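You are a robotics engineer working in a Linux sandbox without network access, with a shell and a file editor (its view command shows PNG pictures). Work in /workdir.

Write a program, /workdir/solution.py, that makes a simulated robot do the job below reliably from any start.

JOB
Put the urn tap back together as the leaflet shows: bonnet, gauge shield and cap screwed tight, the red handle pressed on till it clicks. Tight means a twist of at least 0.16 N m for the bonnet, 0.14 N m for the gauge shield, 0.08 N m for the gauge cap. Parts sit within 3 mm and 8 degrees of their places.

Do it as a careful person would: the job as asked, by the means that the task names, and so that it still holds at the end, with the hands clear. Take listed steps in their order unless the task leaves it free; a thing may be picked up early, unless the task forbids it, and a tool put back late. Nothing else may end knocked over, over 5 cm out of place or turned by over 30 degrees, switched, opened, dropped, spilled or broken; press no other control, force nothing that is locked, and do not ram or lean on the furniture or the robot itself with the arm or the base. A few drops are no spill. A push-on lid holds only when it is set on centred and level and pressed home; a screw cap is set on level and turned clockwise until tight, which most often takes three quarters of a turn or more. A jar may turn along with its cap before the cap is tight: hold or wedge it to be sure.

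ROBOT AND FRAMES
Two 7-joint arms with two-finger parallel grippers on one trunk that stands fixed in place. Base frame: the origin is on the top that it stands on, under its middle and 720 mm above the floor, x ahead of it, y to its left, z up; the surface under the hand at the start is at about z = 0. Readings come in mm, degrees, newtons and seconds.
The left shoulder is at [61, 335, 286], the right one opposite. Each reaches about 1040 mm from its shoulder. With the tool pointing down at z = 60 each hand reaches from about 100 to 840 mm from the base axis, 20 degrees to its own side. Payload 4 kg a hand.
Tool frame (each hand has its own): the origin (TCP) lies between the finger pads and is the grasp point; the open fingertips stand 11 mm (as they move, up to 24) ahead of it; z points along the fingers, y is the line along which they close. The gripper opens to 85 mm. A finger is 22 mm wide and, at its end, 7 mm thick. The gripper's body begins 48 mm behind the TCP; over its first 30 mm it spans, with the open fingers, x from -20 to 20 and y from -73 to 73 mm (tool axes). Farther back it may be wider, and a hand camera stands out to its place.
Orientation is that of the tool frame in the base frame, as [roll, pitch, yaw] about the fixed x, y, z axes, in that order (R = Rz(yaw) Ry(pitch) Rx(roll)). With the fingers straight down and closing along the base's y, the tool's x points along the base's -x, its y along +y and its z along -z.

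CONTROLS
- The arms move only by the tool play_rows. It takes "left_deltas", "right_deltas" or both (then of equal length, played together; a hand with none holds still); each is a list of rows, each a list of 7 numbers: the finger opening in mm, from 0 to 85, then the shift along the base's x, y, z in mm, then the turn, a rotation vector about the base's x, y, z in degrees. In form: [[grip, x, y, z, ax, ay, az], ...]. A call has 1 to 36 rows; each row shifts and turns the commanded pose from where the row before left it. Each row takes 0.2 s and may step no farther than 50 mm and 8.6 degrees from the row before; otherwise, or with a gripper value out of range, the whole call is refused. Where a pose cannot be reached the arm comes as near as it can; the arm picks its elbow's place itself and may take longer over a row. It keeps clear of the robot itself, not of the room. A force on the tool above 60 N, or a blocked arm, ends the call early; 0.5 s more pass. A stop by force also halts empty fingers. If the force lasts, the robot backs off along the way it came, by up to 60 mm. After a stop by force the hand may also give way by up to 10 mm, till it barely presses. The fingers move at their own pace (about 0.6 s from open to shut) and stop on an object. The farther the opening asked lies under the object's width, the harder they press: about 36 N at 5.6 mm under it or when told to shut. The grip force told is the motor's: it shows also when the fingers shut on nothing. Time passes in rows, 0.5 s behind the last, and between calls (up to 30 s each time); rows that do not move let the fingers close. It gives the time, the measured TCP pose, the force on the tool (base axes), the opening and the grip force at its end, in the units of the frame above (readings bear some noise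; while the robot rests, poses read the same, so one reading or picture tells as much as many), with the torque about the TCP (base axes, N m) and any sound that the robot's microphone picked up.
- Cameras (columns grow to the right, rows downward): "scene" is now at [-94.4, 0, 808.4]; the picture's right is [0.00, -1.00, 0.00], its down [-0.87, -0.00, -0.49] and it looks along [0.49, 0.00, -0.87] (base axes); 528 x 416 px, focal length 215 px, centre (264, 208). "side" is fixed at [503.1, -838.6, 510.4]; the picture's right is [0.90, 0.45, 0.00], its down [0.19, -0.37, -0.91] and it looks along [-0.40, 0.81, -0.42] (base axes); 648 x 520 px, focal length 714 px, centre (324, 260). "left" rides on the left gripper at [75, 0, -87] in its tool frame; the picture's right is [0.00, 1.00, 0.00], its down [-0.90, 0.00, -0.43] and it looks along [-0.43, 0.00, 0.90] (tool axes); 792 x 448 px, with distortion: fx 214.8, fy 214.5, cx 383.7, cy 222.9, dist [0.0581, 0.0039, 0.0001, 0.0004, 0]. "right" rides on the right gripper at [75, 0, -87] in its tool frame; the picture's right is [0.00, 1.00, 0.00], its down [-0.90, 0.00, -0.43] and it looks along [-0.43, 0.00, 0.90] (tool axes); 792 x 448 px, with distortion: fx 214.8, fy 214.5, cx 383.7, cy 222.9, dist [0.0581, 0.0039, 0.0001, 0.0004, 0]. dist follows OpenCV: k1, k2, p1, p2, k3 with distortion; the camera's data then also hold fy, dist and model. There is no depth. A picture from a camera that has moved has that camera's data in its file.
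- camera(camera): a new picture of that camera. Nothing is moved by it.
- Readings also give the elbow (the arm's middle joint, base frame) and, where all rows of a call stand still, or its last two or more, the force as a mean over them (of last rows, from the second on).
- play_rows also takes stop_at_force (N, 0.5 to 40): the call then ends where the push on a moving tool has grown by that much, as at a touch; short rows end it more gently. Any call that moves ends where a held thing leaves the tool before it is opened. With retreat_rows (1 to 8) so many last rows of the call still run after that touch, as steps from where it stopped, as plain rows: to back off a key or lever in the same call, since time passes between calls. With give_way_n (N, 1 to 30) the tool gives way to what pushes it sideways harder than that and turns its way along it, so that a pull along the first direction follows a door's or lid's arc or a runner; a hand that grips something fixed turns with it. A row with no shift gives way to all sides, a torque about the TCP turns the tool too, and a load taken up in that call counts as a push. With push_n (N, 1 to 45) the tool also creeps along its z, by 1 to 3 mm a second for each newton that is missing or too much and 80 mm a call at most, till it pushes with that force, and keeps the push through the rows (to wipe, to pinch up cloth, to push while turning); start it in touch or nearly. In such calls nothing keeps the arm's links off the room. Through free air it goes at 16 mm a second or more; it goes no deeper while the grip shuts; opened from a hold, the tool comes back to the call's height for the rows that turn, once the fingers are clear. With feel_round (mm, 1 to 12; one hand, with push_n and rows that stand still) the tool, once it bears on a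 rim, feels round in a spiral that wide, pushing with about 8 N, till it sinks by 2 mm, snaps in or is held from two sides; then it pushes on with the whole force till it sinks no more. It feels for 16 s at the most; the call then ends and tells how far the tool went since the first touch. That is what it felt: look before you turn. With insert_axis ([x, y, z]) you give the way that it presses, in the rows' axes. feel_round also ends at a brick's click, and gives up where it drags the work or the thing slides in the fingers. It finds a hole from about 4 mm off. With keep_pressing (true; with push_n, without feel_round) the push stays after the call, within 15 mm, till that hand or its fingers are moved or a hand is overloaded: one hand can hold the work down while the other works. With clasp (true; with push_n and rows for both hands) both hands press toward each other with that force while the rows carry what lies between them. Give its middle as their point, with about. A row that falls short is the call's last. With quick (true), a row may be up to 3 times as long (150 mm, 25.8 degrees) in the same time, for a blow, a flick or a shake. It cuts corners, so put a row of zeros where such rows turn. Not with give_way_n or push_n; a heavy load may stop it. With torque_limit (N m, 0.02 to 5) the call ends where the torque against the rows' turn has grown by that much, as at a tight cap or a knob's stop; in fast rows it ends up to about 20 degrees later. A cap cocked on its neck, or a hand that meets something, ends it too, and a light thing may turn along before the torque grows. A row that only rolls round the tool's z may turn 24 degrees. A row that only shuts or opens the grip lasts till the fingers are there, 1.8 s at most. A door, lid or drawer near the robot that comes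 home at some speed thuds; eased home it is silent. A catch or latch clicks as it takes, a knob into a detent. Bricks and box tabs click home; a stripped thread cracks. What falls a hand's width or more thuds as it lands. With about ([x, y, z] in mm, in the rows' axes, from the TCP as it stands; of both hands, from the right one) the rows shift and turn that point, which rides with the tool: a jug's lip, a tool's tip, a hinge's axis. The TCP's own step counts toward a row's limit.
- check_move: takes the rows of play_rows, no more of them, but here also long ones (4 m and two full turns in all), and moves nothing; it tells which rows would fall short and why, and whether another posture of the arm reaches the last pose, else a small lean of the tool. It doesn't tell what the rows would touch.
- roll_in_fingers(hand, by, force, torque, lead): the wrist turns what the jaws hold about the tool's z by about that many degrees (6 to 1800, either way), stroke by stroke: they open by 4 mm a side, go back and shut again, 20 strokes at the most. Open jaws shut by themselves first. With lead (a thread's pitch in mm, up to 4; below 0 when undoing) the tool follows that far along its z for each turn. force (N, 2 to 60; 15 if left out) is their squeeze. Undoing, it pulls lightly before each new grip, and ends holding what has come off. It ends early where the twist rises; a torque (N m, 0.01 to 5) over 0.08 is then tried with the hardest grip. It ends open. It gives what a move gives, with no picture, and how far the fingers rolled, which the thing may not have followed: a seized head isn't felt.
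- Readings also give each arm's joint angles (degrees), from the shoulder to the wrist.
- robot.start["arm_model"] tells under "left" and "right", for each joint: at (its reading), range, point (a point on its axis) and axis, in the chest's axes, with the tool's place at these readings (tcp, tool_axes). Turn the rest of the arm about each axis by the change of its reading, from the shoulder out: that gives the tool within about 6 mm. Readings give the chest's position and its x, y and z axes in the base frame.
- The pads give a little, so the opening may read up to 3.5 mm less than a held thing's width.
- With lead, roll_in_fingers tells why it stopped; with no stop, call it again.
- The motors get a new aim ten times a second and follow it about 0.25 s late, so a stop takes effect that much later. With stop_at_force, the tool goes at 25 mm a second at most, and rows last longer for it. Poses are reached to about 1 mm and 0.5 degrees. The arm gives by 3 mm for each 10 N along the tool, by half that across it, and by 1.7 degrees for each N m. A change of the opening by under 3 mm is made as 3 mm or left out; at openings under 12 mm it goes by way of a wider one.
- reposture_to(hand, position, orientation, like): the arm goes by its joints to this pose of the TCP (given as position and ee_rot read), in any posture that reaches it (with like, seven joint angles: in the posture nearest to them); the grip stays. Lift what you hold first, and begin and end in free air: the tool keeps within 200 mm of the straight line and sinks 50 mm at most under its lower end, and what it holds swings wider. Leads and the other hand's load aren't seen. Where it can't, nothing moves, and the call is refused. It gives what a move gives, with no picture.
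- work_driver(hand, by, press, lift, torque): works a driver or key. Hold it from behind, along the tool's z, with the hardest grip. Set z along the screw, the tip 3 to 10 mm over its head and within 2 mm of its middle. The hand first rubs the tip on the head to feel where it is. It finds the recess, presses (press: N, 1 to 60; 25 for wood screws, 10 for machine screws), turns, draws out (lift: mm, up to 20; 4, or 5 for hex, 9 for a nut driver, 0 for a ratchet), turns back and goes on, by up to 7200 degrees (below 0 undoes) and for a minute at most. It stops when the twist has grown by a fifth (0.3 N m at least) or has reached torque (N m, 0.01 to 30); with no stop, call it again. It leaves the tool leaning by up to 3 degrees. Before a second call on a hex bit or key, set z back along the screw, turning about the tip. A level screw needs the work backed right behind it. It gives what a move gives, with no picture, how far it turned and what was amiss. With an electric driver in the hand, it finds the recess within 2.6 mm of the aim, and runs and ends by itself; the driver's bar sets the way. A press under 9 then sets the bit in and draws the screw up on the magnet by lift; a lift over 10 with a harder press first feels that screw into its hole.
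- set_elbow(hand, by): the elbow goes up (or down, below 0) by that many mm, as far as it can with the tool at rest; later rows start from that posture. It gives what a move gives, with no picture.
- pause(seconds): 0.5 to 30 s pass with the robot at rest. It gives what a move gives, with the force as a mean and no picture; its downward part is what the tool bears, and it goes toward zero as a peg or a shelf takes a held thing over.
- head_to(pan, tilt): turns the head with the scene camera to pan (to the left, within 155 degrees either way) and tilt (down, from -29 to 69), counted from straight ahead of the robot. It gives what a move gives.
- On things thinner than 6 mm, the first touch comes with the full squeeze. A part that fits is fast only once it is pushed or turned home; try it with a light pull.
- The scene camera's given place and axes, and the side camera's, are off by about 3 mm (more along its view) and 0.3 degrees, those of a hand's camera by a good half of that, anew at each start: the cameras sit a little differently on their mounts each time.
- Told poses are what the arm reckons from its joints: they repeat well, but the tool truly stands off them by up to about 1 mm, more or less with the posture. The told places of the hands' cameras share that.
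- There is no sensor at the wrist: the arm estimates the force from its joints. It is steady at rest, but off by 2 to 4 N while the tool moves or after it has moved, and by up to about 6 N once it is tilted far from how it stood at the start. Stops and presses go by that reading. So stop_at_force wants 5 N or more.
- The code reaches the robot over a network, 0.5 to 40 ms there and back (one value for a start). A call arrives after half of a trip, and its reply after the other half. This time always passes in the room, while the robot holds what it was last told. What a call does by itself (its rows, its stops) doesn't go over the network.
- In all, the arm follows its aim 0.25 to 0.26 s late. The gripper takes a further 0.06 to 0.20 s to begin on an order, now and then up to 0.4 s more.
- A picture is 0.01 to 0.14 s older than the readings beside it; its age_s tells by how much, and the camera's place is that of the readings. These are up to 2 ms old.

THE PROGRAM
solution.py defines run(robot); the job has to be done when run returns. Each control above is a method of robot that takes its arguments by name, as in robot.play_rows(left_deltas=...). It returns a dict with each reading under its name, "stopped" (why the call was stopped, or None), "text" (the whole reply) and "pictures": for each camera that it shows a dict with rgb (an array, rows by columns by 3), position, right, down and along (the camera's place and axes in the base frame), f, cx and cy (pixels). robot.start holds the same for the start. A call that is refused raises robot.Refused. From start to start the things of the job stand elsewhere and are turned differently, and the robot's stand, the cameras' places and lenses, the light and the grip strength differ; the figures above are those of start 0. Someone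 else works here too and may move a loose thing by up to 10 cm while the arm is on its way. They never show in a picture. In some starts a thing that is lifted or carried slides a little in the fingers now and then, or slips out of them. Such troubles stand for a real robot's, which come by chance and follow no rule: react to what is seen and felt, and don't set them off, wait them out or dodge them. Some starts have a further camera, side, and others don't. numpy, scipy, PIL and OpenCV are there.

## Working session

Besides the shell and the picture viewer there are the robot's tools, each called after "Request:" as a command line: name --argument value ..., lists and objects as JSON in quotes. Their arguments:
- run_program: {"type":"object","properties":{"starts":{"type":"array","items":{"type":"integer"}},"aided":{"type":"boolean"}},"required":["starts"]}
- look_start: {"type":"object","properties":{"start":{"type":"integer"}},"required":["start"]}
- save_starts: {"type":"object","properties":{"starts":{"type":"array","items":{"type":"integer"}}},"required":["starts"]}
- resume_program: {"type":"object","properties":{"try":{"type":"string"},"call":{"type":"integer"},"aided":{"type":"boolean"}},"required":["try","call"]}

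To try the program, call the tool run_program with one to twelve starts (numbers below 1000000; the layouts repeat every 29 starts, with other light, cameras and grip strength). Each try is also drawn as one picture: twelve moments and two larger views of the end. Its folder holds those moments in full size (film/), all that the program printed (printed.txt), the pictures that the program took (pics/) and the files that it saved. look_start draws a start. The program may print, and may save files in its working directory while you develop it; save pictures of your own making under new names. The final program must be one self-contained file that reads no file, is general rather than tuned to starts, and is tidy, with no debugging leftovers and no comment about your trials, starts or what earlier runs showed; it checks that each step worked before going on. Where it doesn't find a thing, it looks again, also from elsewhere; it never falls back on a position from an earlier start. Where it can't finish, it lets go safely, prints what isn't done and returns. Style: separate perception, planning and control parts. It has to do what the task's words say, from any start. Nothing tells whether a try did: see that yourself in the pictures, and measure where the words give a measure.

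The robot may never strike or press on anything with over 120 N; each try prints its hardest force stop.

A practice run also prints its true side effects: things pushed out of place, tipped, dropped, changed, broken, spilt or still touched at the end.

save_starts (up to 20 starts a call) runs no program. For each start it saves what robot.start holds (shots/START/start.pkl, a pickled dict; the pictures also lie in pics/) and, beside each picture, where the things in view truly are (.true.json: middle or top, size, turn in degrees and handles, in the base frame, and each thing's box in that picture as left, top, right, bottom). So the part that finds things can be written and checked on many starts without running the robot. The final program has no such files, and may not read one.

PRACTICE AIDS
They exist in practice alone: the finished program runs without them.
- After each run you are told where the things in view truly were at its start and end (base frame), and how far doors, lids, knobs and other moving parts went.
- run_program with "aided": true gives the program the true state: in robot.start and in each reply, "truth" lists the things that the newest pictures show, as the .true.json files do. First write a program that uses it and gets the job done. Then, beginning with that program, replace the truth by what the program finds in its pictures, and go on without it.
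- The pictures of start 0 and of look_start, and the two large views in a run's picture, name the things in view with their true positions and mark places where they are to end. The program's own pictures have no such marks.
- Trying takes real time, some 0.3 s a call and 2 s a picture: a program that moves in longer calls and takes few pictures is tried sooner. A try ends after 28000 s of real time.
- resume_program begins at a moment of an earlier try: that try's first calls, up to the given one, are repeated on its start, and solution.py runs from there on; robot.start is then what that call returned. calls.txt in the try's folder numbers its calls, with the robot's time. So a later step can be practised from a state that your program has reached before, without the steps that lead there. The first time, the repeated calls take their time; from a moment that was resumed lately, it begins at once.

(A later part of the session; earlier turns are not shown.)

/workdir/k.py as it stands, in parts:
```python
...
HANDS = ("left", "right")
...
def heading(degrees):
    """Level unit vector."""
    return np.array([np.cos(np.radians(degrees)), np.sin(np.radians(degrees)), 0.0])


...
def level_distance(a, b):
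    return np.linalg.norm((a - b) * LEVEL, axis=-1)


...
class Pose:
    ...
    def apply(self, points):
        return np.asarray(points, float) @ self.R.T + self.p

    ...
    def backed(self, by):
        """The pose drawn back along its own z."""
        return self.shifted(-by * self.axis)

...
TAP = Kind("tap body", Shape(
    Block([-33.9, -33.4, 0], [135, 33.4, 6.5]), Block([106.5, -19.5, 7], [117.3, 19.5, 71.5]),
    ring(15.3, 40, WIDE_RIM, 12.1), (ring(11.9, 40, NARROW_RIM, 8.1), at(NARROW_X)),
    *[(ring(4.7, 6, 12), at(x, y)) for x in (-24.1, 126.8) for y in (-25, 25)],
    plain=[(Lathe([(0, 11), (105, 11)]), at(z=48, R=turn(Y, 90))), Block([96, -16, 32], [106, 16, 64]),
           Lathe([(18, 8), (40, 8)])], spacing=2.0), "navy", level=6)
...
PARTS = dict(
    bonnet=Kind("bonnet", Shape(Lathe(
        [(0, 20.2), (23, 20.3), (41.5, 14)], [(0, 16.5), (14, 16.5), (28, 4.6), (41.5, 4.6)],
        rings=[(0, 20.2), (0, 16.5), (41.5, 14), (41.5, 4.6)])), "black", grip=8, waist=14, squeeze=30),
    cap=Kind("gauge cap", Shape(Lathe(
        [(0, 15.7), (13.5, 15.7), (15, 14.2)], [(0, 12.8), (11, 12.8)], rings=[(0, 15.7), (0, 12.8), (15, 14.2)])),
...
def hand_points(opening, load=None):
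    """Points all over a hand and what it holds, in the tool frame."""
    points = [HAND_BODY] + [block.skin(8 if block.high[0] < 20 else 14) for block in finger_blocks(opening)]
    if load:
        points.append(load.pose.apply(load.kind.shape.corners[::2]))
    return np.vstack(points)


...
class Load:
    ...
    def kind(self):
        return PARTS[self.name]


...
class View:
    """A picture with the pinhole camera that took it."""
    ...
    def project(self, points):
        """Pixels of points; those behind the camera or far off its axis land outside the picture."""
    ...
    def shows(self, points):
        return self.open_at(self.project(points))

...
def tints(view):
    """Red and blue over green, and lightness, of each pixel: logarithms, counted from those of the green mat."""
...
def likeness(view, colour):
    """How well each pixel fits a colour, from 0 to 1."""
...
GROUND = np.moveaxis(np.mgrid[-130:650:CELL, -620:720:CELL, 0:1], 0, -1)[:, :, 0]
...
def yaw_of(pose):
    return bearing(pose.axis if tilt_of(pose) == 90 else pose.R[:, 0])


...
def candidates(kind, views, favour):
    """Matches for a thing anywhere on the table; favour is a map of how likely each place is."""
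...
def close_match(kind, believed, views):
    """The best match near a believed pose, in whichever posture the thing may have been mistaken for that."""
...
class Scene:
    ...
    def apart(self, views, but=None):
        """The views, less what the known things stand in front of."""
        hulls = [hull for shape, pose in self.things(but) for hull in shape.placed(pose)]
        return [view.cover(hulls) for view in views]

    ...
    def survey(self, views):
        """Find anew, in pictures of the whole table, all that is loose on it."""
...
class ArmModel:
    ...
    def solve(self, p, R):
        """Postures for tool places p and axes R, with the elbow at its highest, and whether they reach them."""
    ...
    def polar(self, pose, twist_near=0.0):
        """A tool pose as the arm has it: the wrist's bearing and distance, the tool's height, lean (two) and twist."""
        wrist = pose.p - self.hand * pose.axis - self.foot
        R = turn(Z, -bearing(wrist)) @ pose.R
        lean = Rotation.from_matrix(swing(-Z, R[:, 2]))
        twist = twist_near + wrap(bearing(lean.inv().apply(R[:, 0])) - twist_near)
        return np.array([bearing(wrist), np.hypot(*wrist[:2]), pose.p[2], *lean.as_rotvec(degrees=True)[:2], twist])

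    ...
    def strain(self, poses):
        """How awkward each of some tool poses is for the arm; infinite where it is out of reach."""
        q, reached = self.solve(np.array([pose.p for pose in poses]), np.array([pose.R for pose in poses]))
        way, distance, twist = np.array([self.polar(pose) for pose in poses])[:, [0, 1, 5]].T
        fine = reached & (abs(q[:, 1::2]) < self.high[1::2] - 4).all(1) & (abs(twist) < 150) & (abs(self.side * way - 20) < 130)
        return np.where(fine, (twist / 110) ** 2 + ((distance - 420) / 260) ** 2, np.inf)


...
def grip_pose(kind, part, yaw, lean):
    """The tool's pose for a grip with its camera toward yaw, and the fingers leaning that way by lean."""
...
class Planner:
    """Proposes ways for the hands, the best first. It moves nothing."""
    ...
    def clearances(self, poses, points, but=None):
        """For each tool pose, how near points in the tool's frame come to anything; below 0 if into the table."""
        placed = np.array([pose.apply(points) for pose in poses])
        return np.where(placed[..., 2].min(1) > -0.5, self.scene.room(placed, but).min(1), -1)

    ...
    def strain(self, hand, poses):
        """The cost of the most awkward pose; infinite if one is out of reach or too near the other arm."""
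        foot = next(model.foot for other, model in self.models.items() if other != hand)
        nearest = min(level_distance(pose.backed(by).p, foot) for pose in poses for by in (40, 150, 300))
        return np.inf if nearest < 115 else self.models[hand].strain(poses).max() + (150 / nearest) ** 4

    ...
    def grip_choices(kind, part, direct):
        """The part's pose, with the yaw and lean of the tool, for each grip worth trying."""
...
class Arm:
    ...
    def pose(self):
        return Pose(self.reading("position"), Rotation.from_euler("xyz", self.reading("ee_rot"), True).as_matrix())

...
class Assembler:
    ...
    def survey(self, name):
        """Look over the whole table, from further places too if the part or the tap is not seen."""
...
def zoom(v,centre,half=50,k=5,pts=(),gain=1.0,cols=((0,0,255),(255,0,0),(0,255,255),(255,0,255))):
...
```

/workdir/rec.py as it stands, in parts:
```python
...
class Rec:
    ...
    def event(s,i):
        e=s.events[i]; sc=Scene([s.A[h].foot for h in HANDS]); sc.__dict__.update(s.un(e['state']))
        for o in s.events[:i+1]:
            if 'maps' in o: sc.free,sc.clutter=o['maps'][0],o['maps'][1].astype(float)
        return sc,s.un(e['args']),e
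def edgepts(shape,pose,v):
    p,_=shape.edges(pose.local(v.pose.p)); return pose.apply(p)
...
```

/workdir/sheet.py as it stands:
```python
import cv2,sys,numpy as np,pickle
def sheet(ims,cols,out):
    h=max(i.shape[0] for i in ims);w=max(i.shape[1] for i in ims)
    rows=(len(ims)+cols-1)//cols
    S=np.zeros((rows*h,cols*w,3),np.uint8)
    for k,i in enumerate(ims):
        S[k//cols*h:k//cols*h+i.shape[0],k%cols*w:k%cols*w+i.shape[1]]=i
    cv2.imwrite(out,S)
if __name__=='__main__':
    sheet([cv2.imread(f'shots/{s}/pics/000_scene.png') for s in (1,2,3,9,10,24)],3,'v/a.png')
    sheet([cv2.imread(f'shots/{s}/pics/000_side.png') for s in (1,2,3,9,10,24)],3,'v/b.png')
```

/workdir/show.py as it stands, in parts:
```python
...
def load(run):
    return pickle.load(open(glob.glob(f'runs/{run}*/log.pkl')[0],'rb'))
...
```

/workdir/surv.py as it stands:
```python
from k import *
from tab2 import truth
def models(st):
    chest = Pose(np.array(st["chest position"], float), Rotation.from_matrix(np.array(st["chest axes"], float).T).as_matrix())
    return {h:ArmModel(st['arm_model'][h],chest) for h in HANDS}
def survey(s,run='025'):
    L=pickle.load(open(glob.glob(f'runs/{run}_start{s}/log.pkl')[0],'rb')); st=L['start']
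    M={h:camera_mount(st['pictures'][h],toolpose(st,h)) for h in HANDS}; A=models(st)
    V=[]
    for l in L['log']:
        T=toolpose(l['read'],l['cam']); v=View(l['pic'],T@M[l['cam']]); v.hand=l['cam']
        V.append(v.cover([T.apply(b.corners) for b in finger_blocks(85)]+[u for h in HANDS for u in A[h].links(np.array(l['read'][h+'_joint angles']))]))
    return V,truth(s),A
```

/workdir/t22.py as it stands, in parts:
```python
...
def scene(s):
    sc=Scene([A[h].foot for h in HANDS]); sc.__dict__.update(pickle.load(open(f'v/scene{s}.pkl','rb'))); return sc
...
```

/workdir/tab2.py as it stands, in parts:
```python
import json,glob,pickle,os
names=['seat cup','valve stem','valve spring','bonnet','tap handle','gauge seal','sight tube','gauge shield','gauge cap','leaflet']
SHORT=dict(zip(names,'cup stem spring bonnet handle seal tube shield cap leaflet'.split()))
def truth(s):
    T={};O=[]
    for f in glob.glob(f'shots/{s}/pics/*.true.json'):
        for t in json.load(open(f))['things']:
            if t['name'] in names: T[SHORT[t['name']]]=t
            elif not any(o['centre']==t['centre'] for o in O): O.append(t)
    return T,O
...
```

View /workdir/v/a.png

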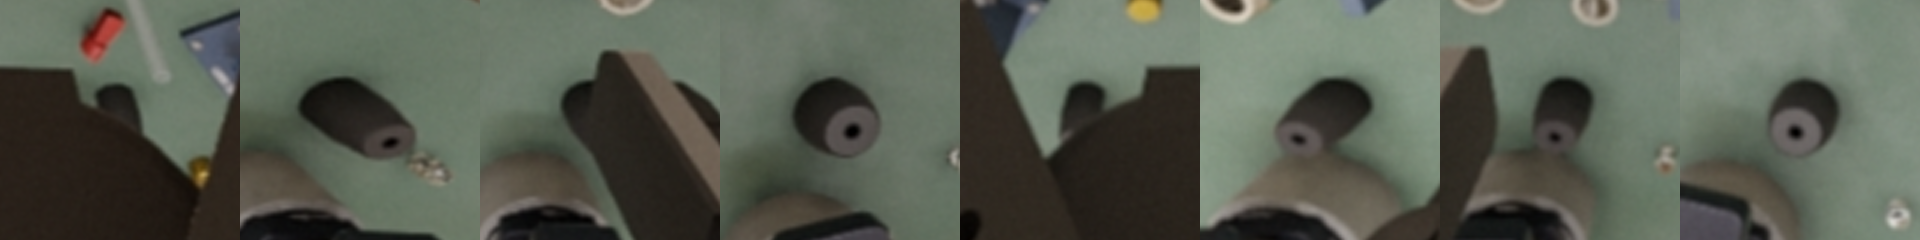

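```bash
cd /workdir && grep -n -A32 "=== bonnet" runs/033_start2/trace.txt | cut -c1-200 | head -48; grep -E "^ +bonnet" runs/033_start2/trace.txt | head -4
```

```text
224:195  277.2 >> assemble =================== bonnet
225-197  280.3 l play (2, array([ 0. ,  0. , 22.6]))  -> [192.6  56.6 190. ] F [-0.7  1.2 -0.3] w 24.8 0.1 q [28, 12, -41, 120, 11, 51, -15]   
226-198  286.8 l play (29, array([108.2, 617.6,   0. ]))  -> [300.6 674.4 189.6] F [-0.5  1.1 -1.7] w 24.8 0.0 q [-49, 22, 8, 102, -4, 56, 4]   
227-199  289.5 l play (11, array([  0.,   0., 140.]))  -> [301.  673.6 330.3] F [-1.   1.3 -1.8] w 24.8 0.0 q [-48, 15, 10, 85, -3, 80, 3]   
228-200  290.6 r play (1, array([0., 0., 0.]))  -> [ 301.2 -674.4  330.1] F [-1.   0.   0.3] w 54.5 0.0 q [-53, 15, 2, 85, -1, 80, 1]   
229-202  297.6 r play (32, array([-184.4,  627.5,    0. ]))  -> [116.2 -46.6 330.2] F [-0.4  1.   0.8] w 54.5 0.0 q [-1, -6, -56, 107, -20, 78, 100]   
230-203  301.1 r play (15, array([   0. ,    0. , -204.9]))  -> [116.5 -46.3 125.1] F [-0.2 -0.7  1. ] w 54.5 0.0 q [23, 23, -49, 132, 4, 30, 77]   
231-203  301.1 >> take right cost 2.4 lean 15
232-204  301.1 PIC 33 right
233-204  301.1 E26 SIGHT 0.3s bonnet [ 96.9 -34.9  20.3] tilt 0 yaw 0 TRUE [96.0, -35.0, 21.0] tilt 0 (n204)
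234-205  303.1 r play (6, array([-11.4,   7. , -53.4]))  -> [105.4 -39.5  72.1] F [1.6 0.  2.3] w 54.5 0.0 q [36, 30, -38, 136, 11, 17, 70]   
235-206  303.1 PIC 34 right
236-206  303.1 E27 SIGHT 0.7s bonnet none
237-206  303.1 >> survey 
238-208  307.0 r play (10, array([  0. ,   0. , 143.3]))  -> [105.6 -39.6 215.7] F [-0.2  1.3  0.1] w 54.5 0.0 q [9, 10, -62, 123, -8, 50, 85]   
239-209  314.1 r play (33, array([ 195.6, -634.1,    0. ]))  -> [ 300.2 -674.6  215.9] F [ 0.6 -0.7  1.8] w 54.5 0.1 q [-44, 20, 15, 100, -6, 61, 6]   
240-210  316.4 r play (9, array([  0.,   0., 115.]))  -> [ 301.  -673.5  330.4] F [ 0.9 -0.3  1. ] w 54.5 0.1 q [-43, 15, 16, 85, -4, 80, 5]   
241-211  317.9 l play (1, array([0., 0., 0.]))  -> [300.9 673.6 330. ] F [-1.   1.3 -1.8] w 85.2 0.1 q [-48, 15, 10, 85, -3, 80, 3]   
242-213  318.9 l play (2, array([0., 0., 0.]))  -> [300.9 673.6 330. ] F [-0.9  1.2 -1.8] w 85.2 0.1 q [-48, 15, 10, 85, -3, 80, 3]   
243-214  318.9 PIC 35 left
244-216  321.8 l play (12, array([  23.2, -287.9,  -30. ]))  -> [323.6 386.2 300.5] F [ 0.2  0.7 -0.7] w 85.2 0.1 q [-24, -4, -11, 112, 0, 72, 13]   
245-217  321.8 PIC 36 left
246-219  324.8 l play (12, array([   6.2, -245.5,    0. ]))  -> [329.9 140.2 300.1] F [ 0.2  1.8 -0.2] w 85.2 0.1 q [4, 6, -34, 103, 4, 72, -39]   
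247-220  324.8 PIC 37 left
248-222  327.0 l play (8, array([-164.6,  -48.2,    0. ]))  -> [165.1  92.7 300.1] F [-0.6  1.5 -1.1] w 85.2 0.1 q [10, -7, -48, 112, -5, 73, -41]   
249-223  327.0 PIC 38 left
250-225  333.8 l play (29, array([135.2, 581.6,   0. ]))  -> [300.4 673.7 300.1] F [ 0.1  0.9 -0.7] w 85.2 0.1 q [-53, 16, 3, 89, -1, 75, 1]   
251-226  334.9 l play (3, array([ 0.,  0., 30.]))  -> [300.8 673.9 330.6] F [-0.8  0.5 -1.8] w 85.2 0.0 q [-53, 15, 3, 84, -1, 80, 1]   
252-227  336.0 r play (1, array([0., 0., 0.]))  -> [ 300.9 -673.4  330. ] F [ 0.8 -0.4  1.1] w 85.2 0.0 q [-43, 15, 16, 85, -4, 80, 5]   
253-229  336.9 r play (2, array([0., 0., 0.]))  -> [ 300.9 -673.4  330. ] F [ 0.9 -0.4  1.1] w 85.2 0.0 q [-43, 15, 16, 85, -4, 80, 5]   
254-230  336.9 PIC 39 right
255-232  339.9 r play (12, array([ 23.2, 287.9, -30. ]))  -> [ 323.8 -385.1  300.3] F [0.2 0.5 1.2] w 85.2 0.0 q [-18, -4, -6, 112, 0, 72, 13]   
256-233  339.9 PIC 40 right
--
349:324  496.1 >> assemble =================== bonnet
350-324  496.1 >> survey 
351-325  511.6 l play (1, array([0., 0., 0.]))  -> [300.5 674.4 329.5] F [-0.1  1.6 -0.6] w 85.2 0.0 q [-54, 15, 1, 84, 0, 81, 1]   
352-327  512.5 l play (2, array([ 0.3, -0.2,  0.5]))  -> [301.3 673.6 330.8] F [-0.3  1.5 -1.3] w 85.2 0.2 q [-54, 15, 1, 84, -1, 80, 0]   
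353-328  512.5 PIC 63 left
354-330  515.5 l play (12, array([  23.2, -287.9,  -30. ]))  -> [324.  385.9 300.1] F [-0.4  1.2  0.2] w 85.2 0.0 q [-31, -4, -18, 111, -1, 72, 14]   
355-331  515.5 PIC 64 left
356-333  518.5 l play (12, array([   6.2, -245.5,    0. ]))  -> [330.3 139.9 300.3] F [ 0.2  1.  -0.4] w 85.2 0.0 q [-2, 7, -40, 102, 4, 72, -40]   
357-334  518.5 PIC 65 left
358-336  520.6 l play (8, array([-164.6,  -48.2,    0. ]))  -> [165.5  92.6 300.5] F [ 0.2  1.  -0.2] w 85.2 0.1 q [5, -8, -52, 112, -6, 73, -39]   
359-337  520.6 PIC 66 left
360-339  527.3 l play (29, array([135.2, 581.6,   0. ]))  -> [300.7 674.  300.2] F [-0.4  0.4 -1.3] w 85.2 0.1 q [-57, 16, -2, 89, 0, 75, 0]   
361-340  528.4 l play (3, array([ 0.,  0., 30.]))  -> [300.9 673.9 330.9] F [ 0.3  1.4 -0.5] w 85.2 0.1 q [-57, 15, -2, 84, 0, 80, 0]   
362-341  529.1 r play (1, array([0., 0., 0.]))  -> [ 300.9 -673.7  330.3] F [-1.   1.1  1.2] w 85.2 0.0 q [-72, 17, -23, 84, 6, 81, -6]   
      bonnet [ 95.9 -34.8  20.5] tilt 0 yaw -0 TRUE [96.0, -35.0, 21.0] tilt 0 (n38)
      bonnet [ 95.9 -35.2  20.6] tilt 0 yaw -0 TRUE [96.0, -35.0, 21.0] tilt 0 (n242)
      bonnet none
      bonnet none
```

```bash
cd /workdir && cat > t43.py <<'E'
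from rec import *
R=Rec(33,2)
sc,(n,views),e=R.event(27)
k=PARTS[n]; b=sc.loose.pop(n)
ims=[]
for v in views:
    V=sc.apart([v])[0]
    ims.append(zoom(v,b.apply(k.middle),90,3,[edgepts(k.shape,b,v)]))
    w=copy(v); w.rgb=np.uint8(np.dstack([likeness(v,'black')*255,V.covered*128,v.rgb[...,1]//2]))
    ims.append(zoom(w,b.apply(k.middle),90,3))
    print(close_match(k,b,[V]), V.shows(b.apply(k.middle)[None]))
    T=tints(v); u=v.project(b.apply([0,0,30.])).round().astype(int); print(T[u[1],u[0]],v.rgb[u[1],u[0]])
cv2.imwrite('v/a.png',np.hstack(ims))
E
python t43.py
```

```text
Match(pose=Pose(p=array([ 96.86, -34.93,  -0.44]), R=array([[ 1., -0., -0.],
       [ 0.,  1.,  0.],
       [ 0., -0.,  1.]])), score=np.float64(1.03), edges=143, colour=np.float32(0.5857098), footprint=0.0) [ True]
[ 0.14  0.06 -1.43] [29 28 25]
Match(pose=Pose(p=array([ 96.86, -34.93,  -0.  ]), R=array([[ 1., -0.,  0.],
       [ 0.,  1.,  0.],
       [ 0.,  0.,  1.]])), score=np.float64(0.03), edges=0, colour=0.0, footprint=0.0) [False]
[ 0.09  0.07 -1.84] [10 11  9]
```

View /workdir/v/a.png

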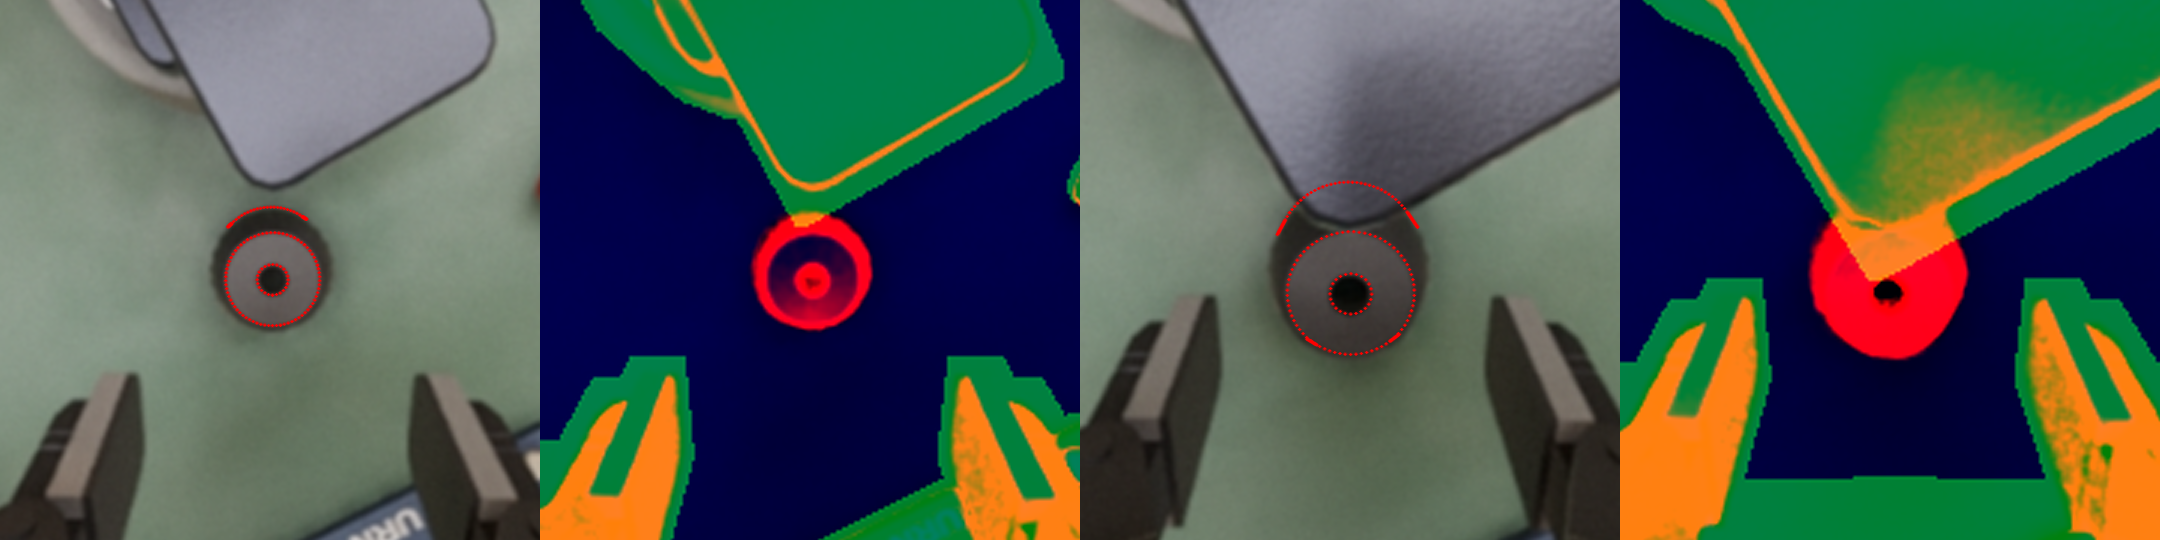

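```bash
cd /workdir && cat > t44.py <<'E'
from rec import *
import t22
def why(sc,A,name):
    P=Planner(sc,A); kind=PARTS[name]; part=sc.loose[name]; print(name,part.p,yaw_of(part),'feet',[A[h].foot for h in HANDS],'hand',A['left'].hand,'tap',sc.tap.p,'block',sc.block.p)
    points=hand_points(kind.girth+14)
    for part,yaw,lean in P.grip_choices(kind,part,False):
        g=grip_pose(kind,part,yaw,lean); near=g.backed(45); look=g.backed(100)
        c=P.clearances([g,near,look],points,name)
        out=[]
        for h in HANDS:
            m=A[h]; q,ok=m.solve(g.p[None],g.R[None]); pol=m.polar(g); foot=A[HANDS[h=='left']].foot
            out.append('%s ok%d q4 %.0f q6 %.0f way %.0f d %.0f tw %.0f near %.0f st %.1f'%(h[0],ok[0],q[0,3],q[0,5],pol[0],pol[1],pol[5],min(level_distance(g.backed(b).p,foot) for b in (40,150,300)),P.strain(h,[look,g])))
        print('  yaw %.0f lean %d'%(yaw,lean),c.round(),' | '.join(out))
R=Rec(32,1); sc,(views,),e=R.event(0); sc.survey(views); why(sc,R.A,'handle')
print({n:p.p.round() for n,p in sc.loose.items()})
why(t22.scene(22),t22.A,'handle'); why(t22.scene(25),t22.A,'shield')
E
python t44.py
```

```text
handle [148.12 314.43  12.06] -104.9251833922478 feet [array([ 59.97, 330.02,   0.  ]), array([  60.23, -329.98,    0.  ])] hand 309.50001131705153 tap [230.15  59.08  -0.08] block [265.86 242.15   0.01]
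  yaw -105 lean -50 [-6. 19. 32.] l ok1 q4 138 q6 38 way -86 d 272 tw -19 near 396 st 0.4 | r ok1 q4 117 q6 41 way 87 d 389 tw 168 near 103 st inf
  yaw -105 lean -40 [-12.  10.  39.] l ok1 q4 146 q6 28 way -83 d 235 tw -22 near 434 st inf | r ok1 q4 110 q6 20 way 86 d 428 tw 169 near 100 st inf
  yaw -105 lean -20 [-22. -15.  -0.] l ok1 q4 163 q6 13 way -68 d 149 tw -37 near 528 st inf | r ok1 q4 90 q6 21 way 84 d 525 tw 171 near 93 st inf
  yaw -105 lean 0 [-23. -23. -23.] l ok0 q4 -180 q6 62 way -18 d 89 tw -87 near 639 st inf | r ok1 q4 59 q6 60 way 82 d 639 tw 173 near 89 st inf
  yaw -105 lean 20 [-23. -23. -21.] l ok1 q4 168 q6 23 way 30 d 126 tw -135 near 639 st inf | r ok1 q4 11 q6 106 way 81 d 731 tw 174 near 89 st inf
  yaw -105 lean 40 [-23.  -8.   6.] l ok1 q4 150 q6 24 way 50 d 214 tw -155 near 664 st inf | r ok0 q4 -40 q6 136 way 81 d 836 tw 174 near 92 st inf
  yaw -105 lean 50 [-18.  -5.  -5.] l ok1 q4 141 q6 35 way 55 d 256 tw -160 near 676 st inf | r ok0 q4 -122 q6 -172 way 80 d 881 tw 175 near 95 st inf
  yaw -105 lean 60 [-9. -5. -5.] l ok1 q4 133 q6 46 way 57 d 292 tw -162 near 687 st inf | r ok0 q4 7 q6 118 way 80 d 919 tw 175 near 100 st inf
  yaw 75 lean -50 [-18.  -5.  -5.] l ok1 q4 141 q6 35 way 55 d 256 tw 20 near 676 st inf | r ok0 q4 -144 q6 -161 way 80 d 881 tw -5 near 95 st inf
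  yaw 75 lean -40 [-23.  -8.  -5.] l ok1 q4 150 q6 24 way 50 d 214 tw 25 near 664 st inf | r ok0 q4 -40 q6 136 way 81 d 836 tw -6 near 92 st inf
  yaw 75 lean -20 [-23. -23. -21.] l ok1 q4 168 q6 24 way 30 d 126 tw 45 near 639 st inf | r ok1 q4 11 q6 106 way 81 d 731 tw -6 near 89 st inf
  yaw 75 lean 0 [-23. -23. -23.] l ok0 q4 -180 q6 62 way -18 d 89 tw 93 near 639 st inf | r ok1 q4 59 q6 60 way 82 d 639 tw -7 near 89 st inf
  yaw 75 lean 20 [-22. -15.  -2.] l ok1 q4 163 q6 13 way -68 d 149 tw 143 near 528 st inf | r ok1 q4 90 q6 21 way 84 d 525 tw -9 near 93 st inf
  yaw 75 lean 40 [-12.  10.  39.] l ok1 q4 146 q6 28 way -83 d 235 tw 158 near 434 st inf | r ok1 q4 110 q6 20 way 86 d 428 tw -11 near 100 st inf
  yaw 75 lean 50 [-6. 19. 33.] l ok1 q4 138 q6 38 way -86 d 272 tw 161 near 396 st inf | r ok1 q4 117 q6 41 way 87 d 389 tw -12 near 103 st inf
  yaw 75 lean 60 [-1. 12. 13.] l ok1 q4 131 q6 48 way -88 d 303 tw 163 near 366 st inf | r ok1 q4 121 q6 62 way 88 d 358 tw -13 near 105 st inf
{'bonnet': array([168., 145.,  -0.]), 'cap': array([ 291., -220.,   -0.]), 'cup': array([ 139., -278.,   -0.]), 'handle': array([148., 314.,  12.]), 'seal': array([ 108., -183.,   -0.]), 'stem': array([286., 372.,   0.]), 'tube': array([269., 217.,   4.]), 'shield': array([98., 53., 16.]), 'spring': array([ 188., -254.,    0.])}
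handle [99.61 22.07 12.24] 79.14131145722453 feet [array([ 59.87, 329.92,   0.  ]), array([  60.13, -330.08,    0.  ])] hand 309.50045927231713 tap [229.66  58.45   0.06] block [127.15 191.64   0.05]
  yaw 79 lean -50 [-8. -4. -5.] l ok1 q4 172 q6 103 way -28 d 101 tw 107 near 413 st inf | r ok1 q4 65 q6 96 way 82 d 619 tw -3 near 104 st inf
  yaw 79 lean -40 [-2. -1.  7.] l ok1 q4 171 q6 92 way -46 d 119 tw 126 near 406 st inf | r ok1 q4 77 q6 83 way 82 d 579 tw -3 near 123 st inf
  yaw 79 lean -20 [-2.  7. 36.] l ok1 q4 154 q6 28 way -71 d 194 tw 150 near 389 st inf | r ok1 q4 99 q6 55 way 82 d 481 tw -3 near 197 st 0.8
  yaw 79 lean 0 [-6. -6.  1.] l ok1 q4 134 q6 14 way -82 d 299 tw 161 near 366 st inf | r ok1 q4 122 q6 22 way 83 d 366 tw -4 near 299 st 0.1
  yaw 79 lean 20 [-8. -9. -4.] l ok1 q4 118 q6 42 way -86 d 388 tw 166 near 277 st inf | r ok1 q4 139 q6 14 way 85 d 274 tw -6 near 300 st 0.5
  yaw 79 lean 40 [-10.  -9. -10.] l ok1 q4 97 q6 69 way -89 d 492 tw 169 near 175 st inf | r ok1 q4 159 q6 74 way 89 d 169 tw -9 near 324 st inf
  yaw 79 lean 50 [-12. -27. -31.] l ok1 q4 87 q6 82 way -90 d 536 tw 170 near 131 st inf | r ok1 q4 166 q6 118 way 92 d 124 tw -13 near 335 st inf
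  yaw 79 lean 60 [-29. -44. -39.] l ok1 q4 76 q6 95 way -91 d 573 tw 170 near 95 st inf | r ok1 q4 166 q6 148 way 98 d 87 tw -18 near 346 st inf
  yaw 259 lean -50 [-12. -30. -35.] l ok1 q4 87 q6 82 way -90 d 536 tw -10 near 131 st inf | r ok1 q4 166 q6 118 way 92 d 124 tw 167 near 335 st inf
  yaw 259 lean -40 [-10.  -9. -10.] l ok1 q4 97 q6 69 way -89 d 492 tw -11 near 175 st inf | r ok1 q4 159 q6 74 way 89 d 169 tw 171 near 324 st inf
  yaw 259 lean -20 [-5. -9. -4.] l ok1 q4 118 q6 42 way -86 d 388 tw -14 near 277 st 0.2 | r ok1 q4 139 q6 14 way 85 d 274 tw 174 near 300 st inf
  yaw 259 lean 0 [-6. -6.  1.] l ok1 q4 134 q6 14 way -82 d 299 tw -19 near 366 st 0.3 | r ok1 q4 122 q6 22 way 83 d 366 tw 176 near 299 st inf
  yaw 259 lean 20 [14. 22. 36.] l ok1 q4 154 q6 28 way -71 d 194 tw -30 near 389 st inf | r ok1 q4 99 q6 55 way 82 d 481 tw 177 near 197 st inf
  yaw 259 lean 40 [-4. -3.  5.] l ok1 q4 171 q6 92 way -46 d 119 tw -54 near 406 st inf | r ok1 q4 77 q6 83 way 82 d 579 tw 177 near 123 st inf
  yaw 259 lean 50 [-5. -5. -4.] l ok1 q4 172 q6 103 way -28 d 101 tw -73 near 413 st inf | r ok1 q4 65 q6 96 way 82 d 619 tw 177 near 104 st inf
  yaw 259 lean 60 [-7. -5. -5.] l ok1 q4 165 q6 87 way -10 d 97 tw -91 near 418 st inf | r ok1 q4 53 q6 110 way 82 d 651 tw 178 near 97 st inf
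shield [  4.14 181.76  16.27] 34.36179382552018 feet [array([ 59.87, 329.92,   0.  ]), array([  60.13, -330.08,    0.  ])] hand 309.50045927231713 tap [229.5  -11.71  -0.28] block [235.54  96.77  -0.15]
  yaw 34 lean -50 [-21. -19.   7.] l ok1 q4 148 q6 28 way 10 d 220 tw 24 near 583 st inf | r ok1 q4 9 q6 119 way 73 d 730 tw -38 near 91 st inf
  yaw 34 lean -40 [-21. -21.  -8.] l ok1 q4 156 q6 20 way 4 d 182 tw 30 near 577 st inf | r ok1 q4 37 q6 99 way 75 d 698 tw -41 near 92 st inf
  yaw 34 lean -20 [-21. -21. -21.] l ok1 q4 175 q6 45 way -24 d 106 tw 59 near 564 st inf | r ok1 q4 64 q6 70 way 81 d 624 tw -47 near 91 st inf
  yaw 34 lean 0 [-9. -9. -9.] l ok1 q4 173 q6 39 way -84 d 103 tw 118 near 558 st inf | r ok1 q4 82 q6 47 way 89 d 558 tw -55 near 103 st inf
  yaw 34 lean 20 [-0.  8. 22.] l ok1 q4 157 q6 11 way -115 d 178 tw 149 near 506 st inf | r ok1 q4 94 q6 33 way 99 d 505 tw -64 near 109 st inf
  yaw 34 lean 40 [13. 36. 46.] l ok1 q4 140 q6 34 way -126 d 270 tw 160 near 471 st inf | r ok1 q4 102 q6 41 way 110 d 469 tw -75 near 122 st inf
  yaw 34 lean 50 [15. 39. 49.] l ok1 q4 132 q6 45 way -129 d 311 tw 163 near 462 st inf | r ok1 q4 103 q6 50 way 115 d 460 tw -81 near 128 st inf
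  yaw 34 lean 60 [18. 17. 14.] l ok1 q4 123 q6 56 way -130 d 344 tw 165 near 457 st inf | r ok1 q4 102 q6 60 way 119 d 456 tw -85 near 134 st inf
  yaw 214 lean -50 [15. 12. 19.] l ok1 q4 132 q6 45 way -129 d 311 tw -17 near 462 st inf | r ok1 q4 103 q6 50 way 115 d 460 tw 99 near 128 st inf
  yaw 214 lean -40 [13. 36. 46.] l ok1 q4 140 q6 34 way -126 d 270 tw -20 near 471 st inf | r ok1 q4 102 q6 41 way 110 d 469 tw 105 near 122 st inf
  yaw 214 lean -20 [ 0. 13. 30.] l ok1 q4 157 q6 11 way -115 d 178 tw -31 near 506 st inf | r ok1 q4 94 q6 33 way 99 d 505 tw 116 near 109 st inf
  yaw 214 lean 0 [-9. -9. -9.] l ok1 q4 173 q6 39 way -84 d 103 tw -62 near 558 st inf | r ok1 q4 82 q6 47 way 89 d 558 tw 125 near 103 st inf
  yaw 214 lean 20 [-21. -21. -21.] l ok1 q4 175 q6 45 way -24 d 106 tw -121 near 564 st inf | r ok1 q4 64 q6 70 way 81 d 624 tw 133 near 91 st inf
  yaw 214 lean 40 [-21. -21.  -8.] l ok1 q4 156 q6 20 way 4 d 182 tw -150 near 577 st inf | r ok1 q4 37 q6 99 way 75 d 698 tw 139 near 92 st inf
  yaw 214 lean 50 [-21. -19.   7.] l ok1 q4 148 q6 28 way 10 d 220 tw -156 near 583 st inf | r ok1 q4 9 q6 119 way 73 d 730 tw 142 near 91 st inf
  yaw 214 lean 60 [-21. -11.  21.] l ok1 q4 139 q6 38 way 13 d 252 tw -159 near 588 st inf | r ok0 q4 81 q6 92 way 71 d 758 tw 143 near 91 st inf
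```

```bash
cd /workdir && cat tab2.py | head -30; cat > t45.py <<'E'
from tab2 import *
im=np.full((800,1300,3),255,np.uint8)
px=lambda p:(int(650-1.3*p[1]),int(700-1.3*p[0]))
for c,r in (((0,0),50),((60,330),48),((60,-330),48)): cv2.circle(im,px(c),int(1.3*r),(0,0,0),1)
cv2.rectangle(im,px((-50,-27)),px((77,27)),(0,0,0),1)
col={'seat cup':(255,0,0),'valve stem':(0,160,0),'valve spring':(128,128,128),'gauge seal':(0,128,255),'sight tube':(255,255,0),'bonnet':(0,0,0),'tap handle':(0,0,255),'gauge shield':(200,0,200),'gauge cap':(0,200,200),'leaflet':(100,50,0)}
for s in range(29):
    if s==15: continue
    T=truth(s); T=T[0] if isinstance(T,tuple) else T
    for n,t in T.items():
        if n not in col: continue
        c=np.array(t['centre'],float)
        if n in('tap handle','gauge shield'):
            d=heading(t['turn']-90 if 'turn' in t else t['yaw']-90)*(25 if n=='tap handle' else 48)
            cv2.line(im,px(c-d),px(c+d),col[n],2); cv2.circle(im,px(c-d),5,col[n],-1); cv2.putText(im,str(s),px(c),0,0.45,(0,0,0))
        else: cv2.circle(im,px(c),4,col[n],-1)
cv2.imwrite('v/a.png',im)
E
python t45.py
```

```text
import json,glob,pickle,os
names=['seat cup','valve stem','valve spring','bonnet','tap handle','gauge seal','sight tube','gauge shield','gauge cap','leaflet']
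SHORT=dict(zip(names,'cup stem spring bonnet handle seal tube shield cap leaflet'.split()))
def truth(s):
    T={};O=[]
    for f in glob.glob(f'shots/{s}/pics/*.true.json'):
        for t in json.load(open(f))['things']:
            if t['name'] in names: T[SHORT[t['name']]]=t
            elif not any(o['centre']==t['centre'] for o in O): O.append(t)
    return T,O
if __name__=='__main__':
  for s in range(29):
    if not os.path.exists(f'shots/{s}'): continue
    T,O=truth(s)
    d=pickle.load(open(f'shots/{s}/start.pkl','rb'))
    print(s,'S' if 'side' in d['pictures'] else '-',' '.join(f"{n[:3]}({T[n]['centre'][0]:.0f},{T[n]['centre'][1]:.0f}){'L' if T[n]['tilt']>20 and n not in('handle','shield') else ''}" for n in SHORT.values() if n in T))Traceback (most recent call last):
  File "/workdir/t45.py", line 2, in <module>
    im=np.full((800,1300,3),255,np.uint8)
       ^^
NameError: name 'np' is not defined
```

```bash
cd /workdir && python -c "
from tab2 import *
print(truth(1)[0]['handle'])" && sed -i "s/^from tab2 import \*/from k import *\nfrom tab2 import */; s/^col={.*/col={'cup':(255,0,0),'stem':(0,160,0),'spring':(128,128,128),'seal':(0,128,255),'tube':(255,255,0),'bonnet':(0,0,0),'handle':(0,0,255),'shield':(200,0,200),'cap':(0,200,200),'leaflet':(100,50,0)}/; s/'tap handle'/'handle'/g; s/'gauge shield'/'shield'/g" t45.py && python t45.py
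```

```text
{'name': 'tap handle', 'centre': [143.0, 291.0, 9.0], 'size': [21.0, 20.0, 50.0], 'yaw': -16.0, 'tilt': 99, 'foot_top_z': [-5.0, 23.0], 'box': [481, -7, 524, 26]}
```

View /workdir/v/a.png

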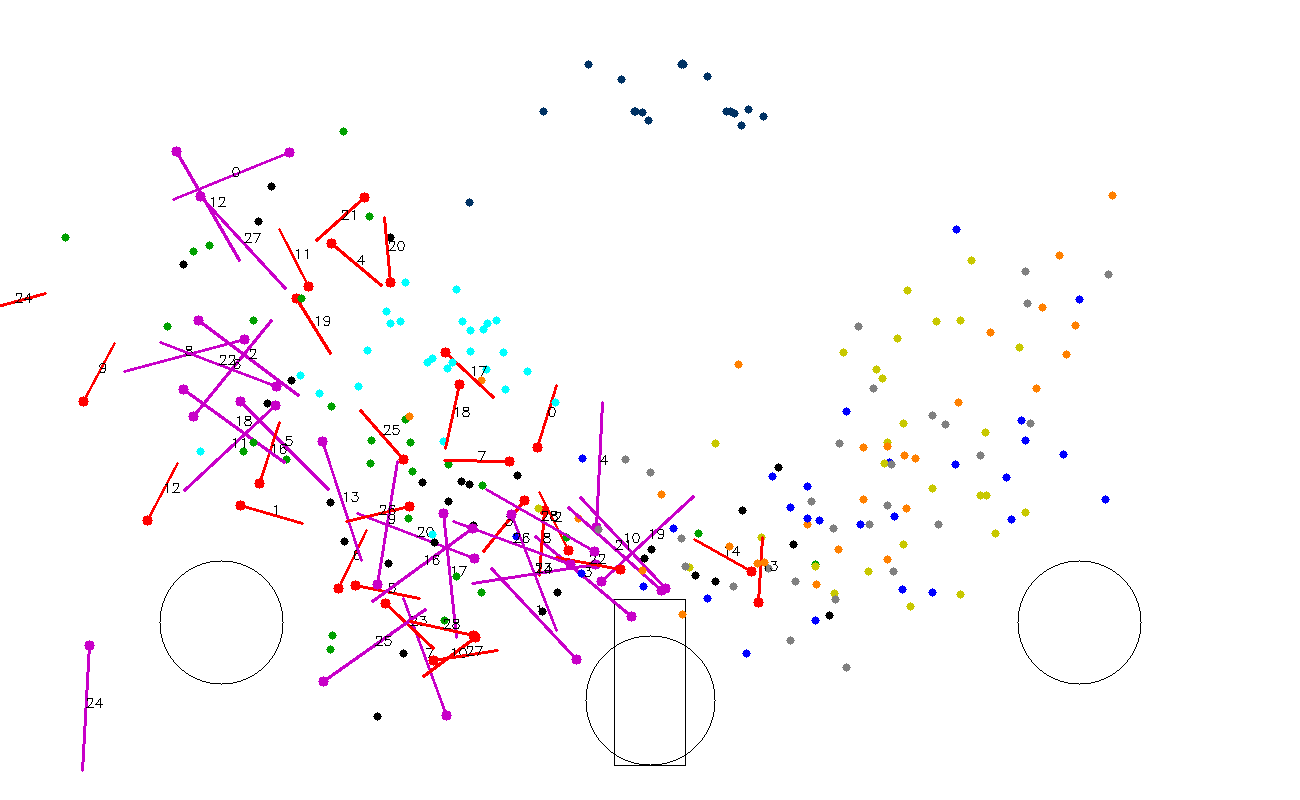

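```bash
cd /workdir && cat > t46.py <<'E'
from k import *
from tab2 import truth
import t22
out={}
for s in range(29):
    if s==15: continue
    d=pickle.load(open(f'shots/{s}/start.pkl','rb')); V=[View(p) for n,p in d['pictures'].items() if n!='side']
    T,O=truth(s)
    m=candidates(TAP,V,np.float32(level_distance(GROUND,250*X)<200)); m=max(m,key=lambda m:m.score*m.colour*m.footprint) if m else None
    print(s,m and (m.pose.p[:2].round(),round(yaw_of(m.pose)),round(m.score,2)),T['leaflet']['centre'],T['leaflet']['size'],[n for n in PARTS if n not in T],end=' | ')
    out[s]=m and m.pose
pickle.dump({s:(p and (p.p,p.R)) for s,p in out.items()},open('v/taps.pkl','wb'))
sc=t22.scene(7); h=(sc.clutter<=0).sum(2)*5
print(); print(h[100:156:4,70:150:6]); print(GROUND[200:312:8,0,0],GROUND[0,140:300:12,1])
E
python t46.py
```

```text
0 (array([267.,  24.]), -91, np.float64(0.67)) [489.0, -24.0, 133.0] [420.0, 193.0, 265.0] [] | 1 (array([230.,  64.]), -91, np.float64(0.59)) [452.0, 6.0, 133.0] [420.0, 193.0, 265.0] [] | 2 (array([234., -10.]), -91, np.float64(0.63)) [506.0, -710.0, 133.0] [420.0, 193.0, 265.0] [] | 3 (array([230., -14.]), -90, np.float64(0.68)) [506.0, -710.0, 133.0] [420.0, 193.0, 265.0] [] | 4 (array([230., -10.]), -92, np.float64(0.54)) [453.0, -59.0, 133.0] [420.0, 193.0, 265.0] [] | 5 (array([232.,  65.]), -91, np.float64(0.44)) [453.0, 11.0, 133.0] [420.0, 193.0, 265.0] [] | 6 (array([230.,  64.]), -91, np.float64(0.54)) [453.0, 11.0, 133.0] [420.0, 193.0, 265.0] [] | 7 (array([233., -13.]), -91, np.float64(0.5)) [454.0, -76.0, 133.0] [420.0, 193.0, 265.0] [] | 8 (array([265.,  95.]), -90, np.float64(0.59)) [489.0, 47.0, 133.0] [420.0, 193.0, 265.0] [] | 9 (array([232., 130.]), -90, np.float64(0.61)) [453.0, 82.0, 133.0] [420.0, 193.0, 265.0] [] | 10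 (array([226., -13.]), -90, np.float64(0.73)) [506.0, -710.0, 133.0] [420.0, 193.0, 265.0] [] | 11 (array([231.,  60.]), -93, np.float64(0.62)) [446.0, 1.0, 133.0] [420.0, 193.0, 265.0] [] | 12 (array([268.,  96.]), -91, np.float64(0.59)) [477.0, 22.0, 133.0] [420.0, 193.0, 265.0] [] | 13 (array([229.,  -9.]), -91, np.float64(0.67)) [453.0, -59.0, 133.0] [420.0, 193.0, 265.0] [] | 14 (array([231.,  -9.]), -91, np.float64(0.57)) [505.0, -710.0, 133.0] [420.0, 193.0, 265.0] [] | 16 (array([266.,  22.]), -91, np.float64(0.51)) [489.0, -26.0, 133.0] [420.0, 193.0, 265.0] [] | 17 (array([265.,  27.]), -91, np.float64(0.66)) [490.0, -25.0, 133.0] [420.0, 193.0, 265.0] [] | 18 (array([227.,  62.]), -90, np.float64(0.47)) [453.0, 12.0, 133.0] [420.0, 193.0, 265.0] [] | 19 (array([223.,  -9.]), -90, np.float64(0.65)) [451.0, -65.0, 133.0] [420.0, 193.0, 265.0] [] | 20 (array([265.,  23.]), -91, np.float64(0.55)) [480.0, -44.0, 133.0] [420.0, 193.0, 265.0] [] | 21 (array([230.,  -8.]), -91, np.float64(0.49)) [442.0, -70.0, 133.0] [420.0, 193.0, 265.0] [] | 22 (array([231.,  59.]), -90, np.float64(0.68)) [453.0, 12.0, 133.0] [420.0, 193.0, 265.0] [] | 23 (array([236., -11.]), -91, np.float64(0.65)) [453.0, -62.0, 133.0] [420.0, 193.0, 265.0] [] | 24 (array([156., 102.]), 90, np.float64(0.5)) [383.0, 139.0, 133.0] [420.0, 193.0, 265.0] [] | 25 (array([231., -10.]), -90, np.float64(0.67)) [453.0, -59.0, 133.0] [420.0, 193.0, 265.0] [] | 26 (array([230., -11.]), -91, np.float64(0.62)) [449.0, -87.0, 133.0] [420.0, 193.0, 265.0] [] | 27 (array([230.,  61.]), -91, np.float64(0.65)) [453.0, 12.0, 133.0] [420.0, 193.0, 265.0] [] | 28 (array([223.,  62.]), -90, np.float64(0.66)) [453.0, 12.0, 133.0] [420.0, 193.0, 265.0] [] | 
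[[ 50  50  50  50  50  50  50  50  50  50  50  50  50  50]
 [ 70  70  70  70  65  65  65  65  60  65  65  60  60  60]
 [ 95  95  95  95  95  95  95  95  90  95  95  90  90  90]
 [125 125 125 125 120 120 120 120 115 120 120 115 115 115]
 [150 150 150 150 150 150 150 150 145 150 150 145 145 145]
 [180 180 180 180 175 175 175 175 175 175 175 175 175 175]
 [210 210 210 210 205 205 205 205 200 205 205 200 200 200]
 [235 235 235 235 235 235 235 235 230 235 235 230 230 230]
 [265 265 265 265 260 260 260 260 255 260 260 255 255 255]
 [285 285 285 285 285   0   0   0   0   0   0   0   0   0]
 [285 285 285 285 280  50  50   0   0   0   0   0   0   0]
 [ 50  50  50  50  50  50  50  50  50   0   0   0   0   0]
 [  0   0   0   0  45  45  45   0   0   0   0   0   0   0]
 [  0   0   0   0   0   0   0   0   0   0   0   0   0   0]]
[370. 390. 410. 430. 450. 470. 490. 510. 530. 550. 570. 590. 610. 630.] [-270. -240. -210. -180. -150. -120.  -90.  -60.  -30.    0.   30.   60.   90.  120.]
```

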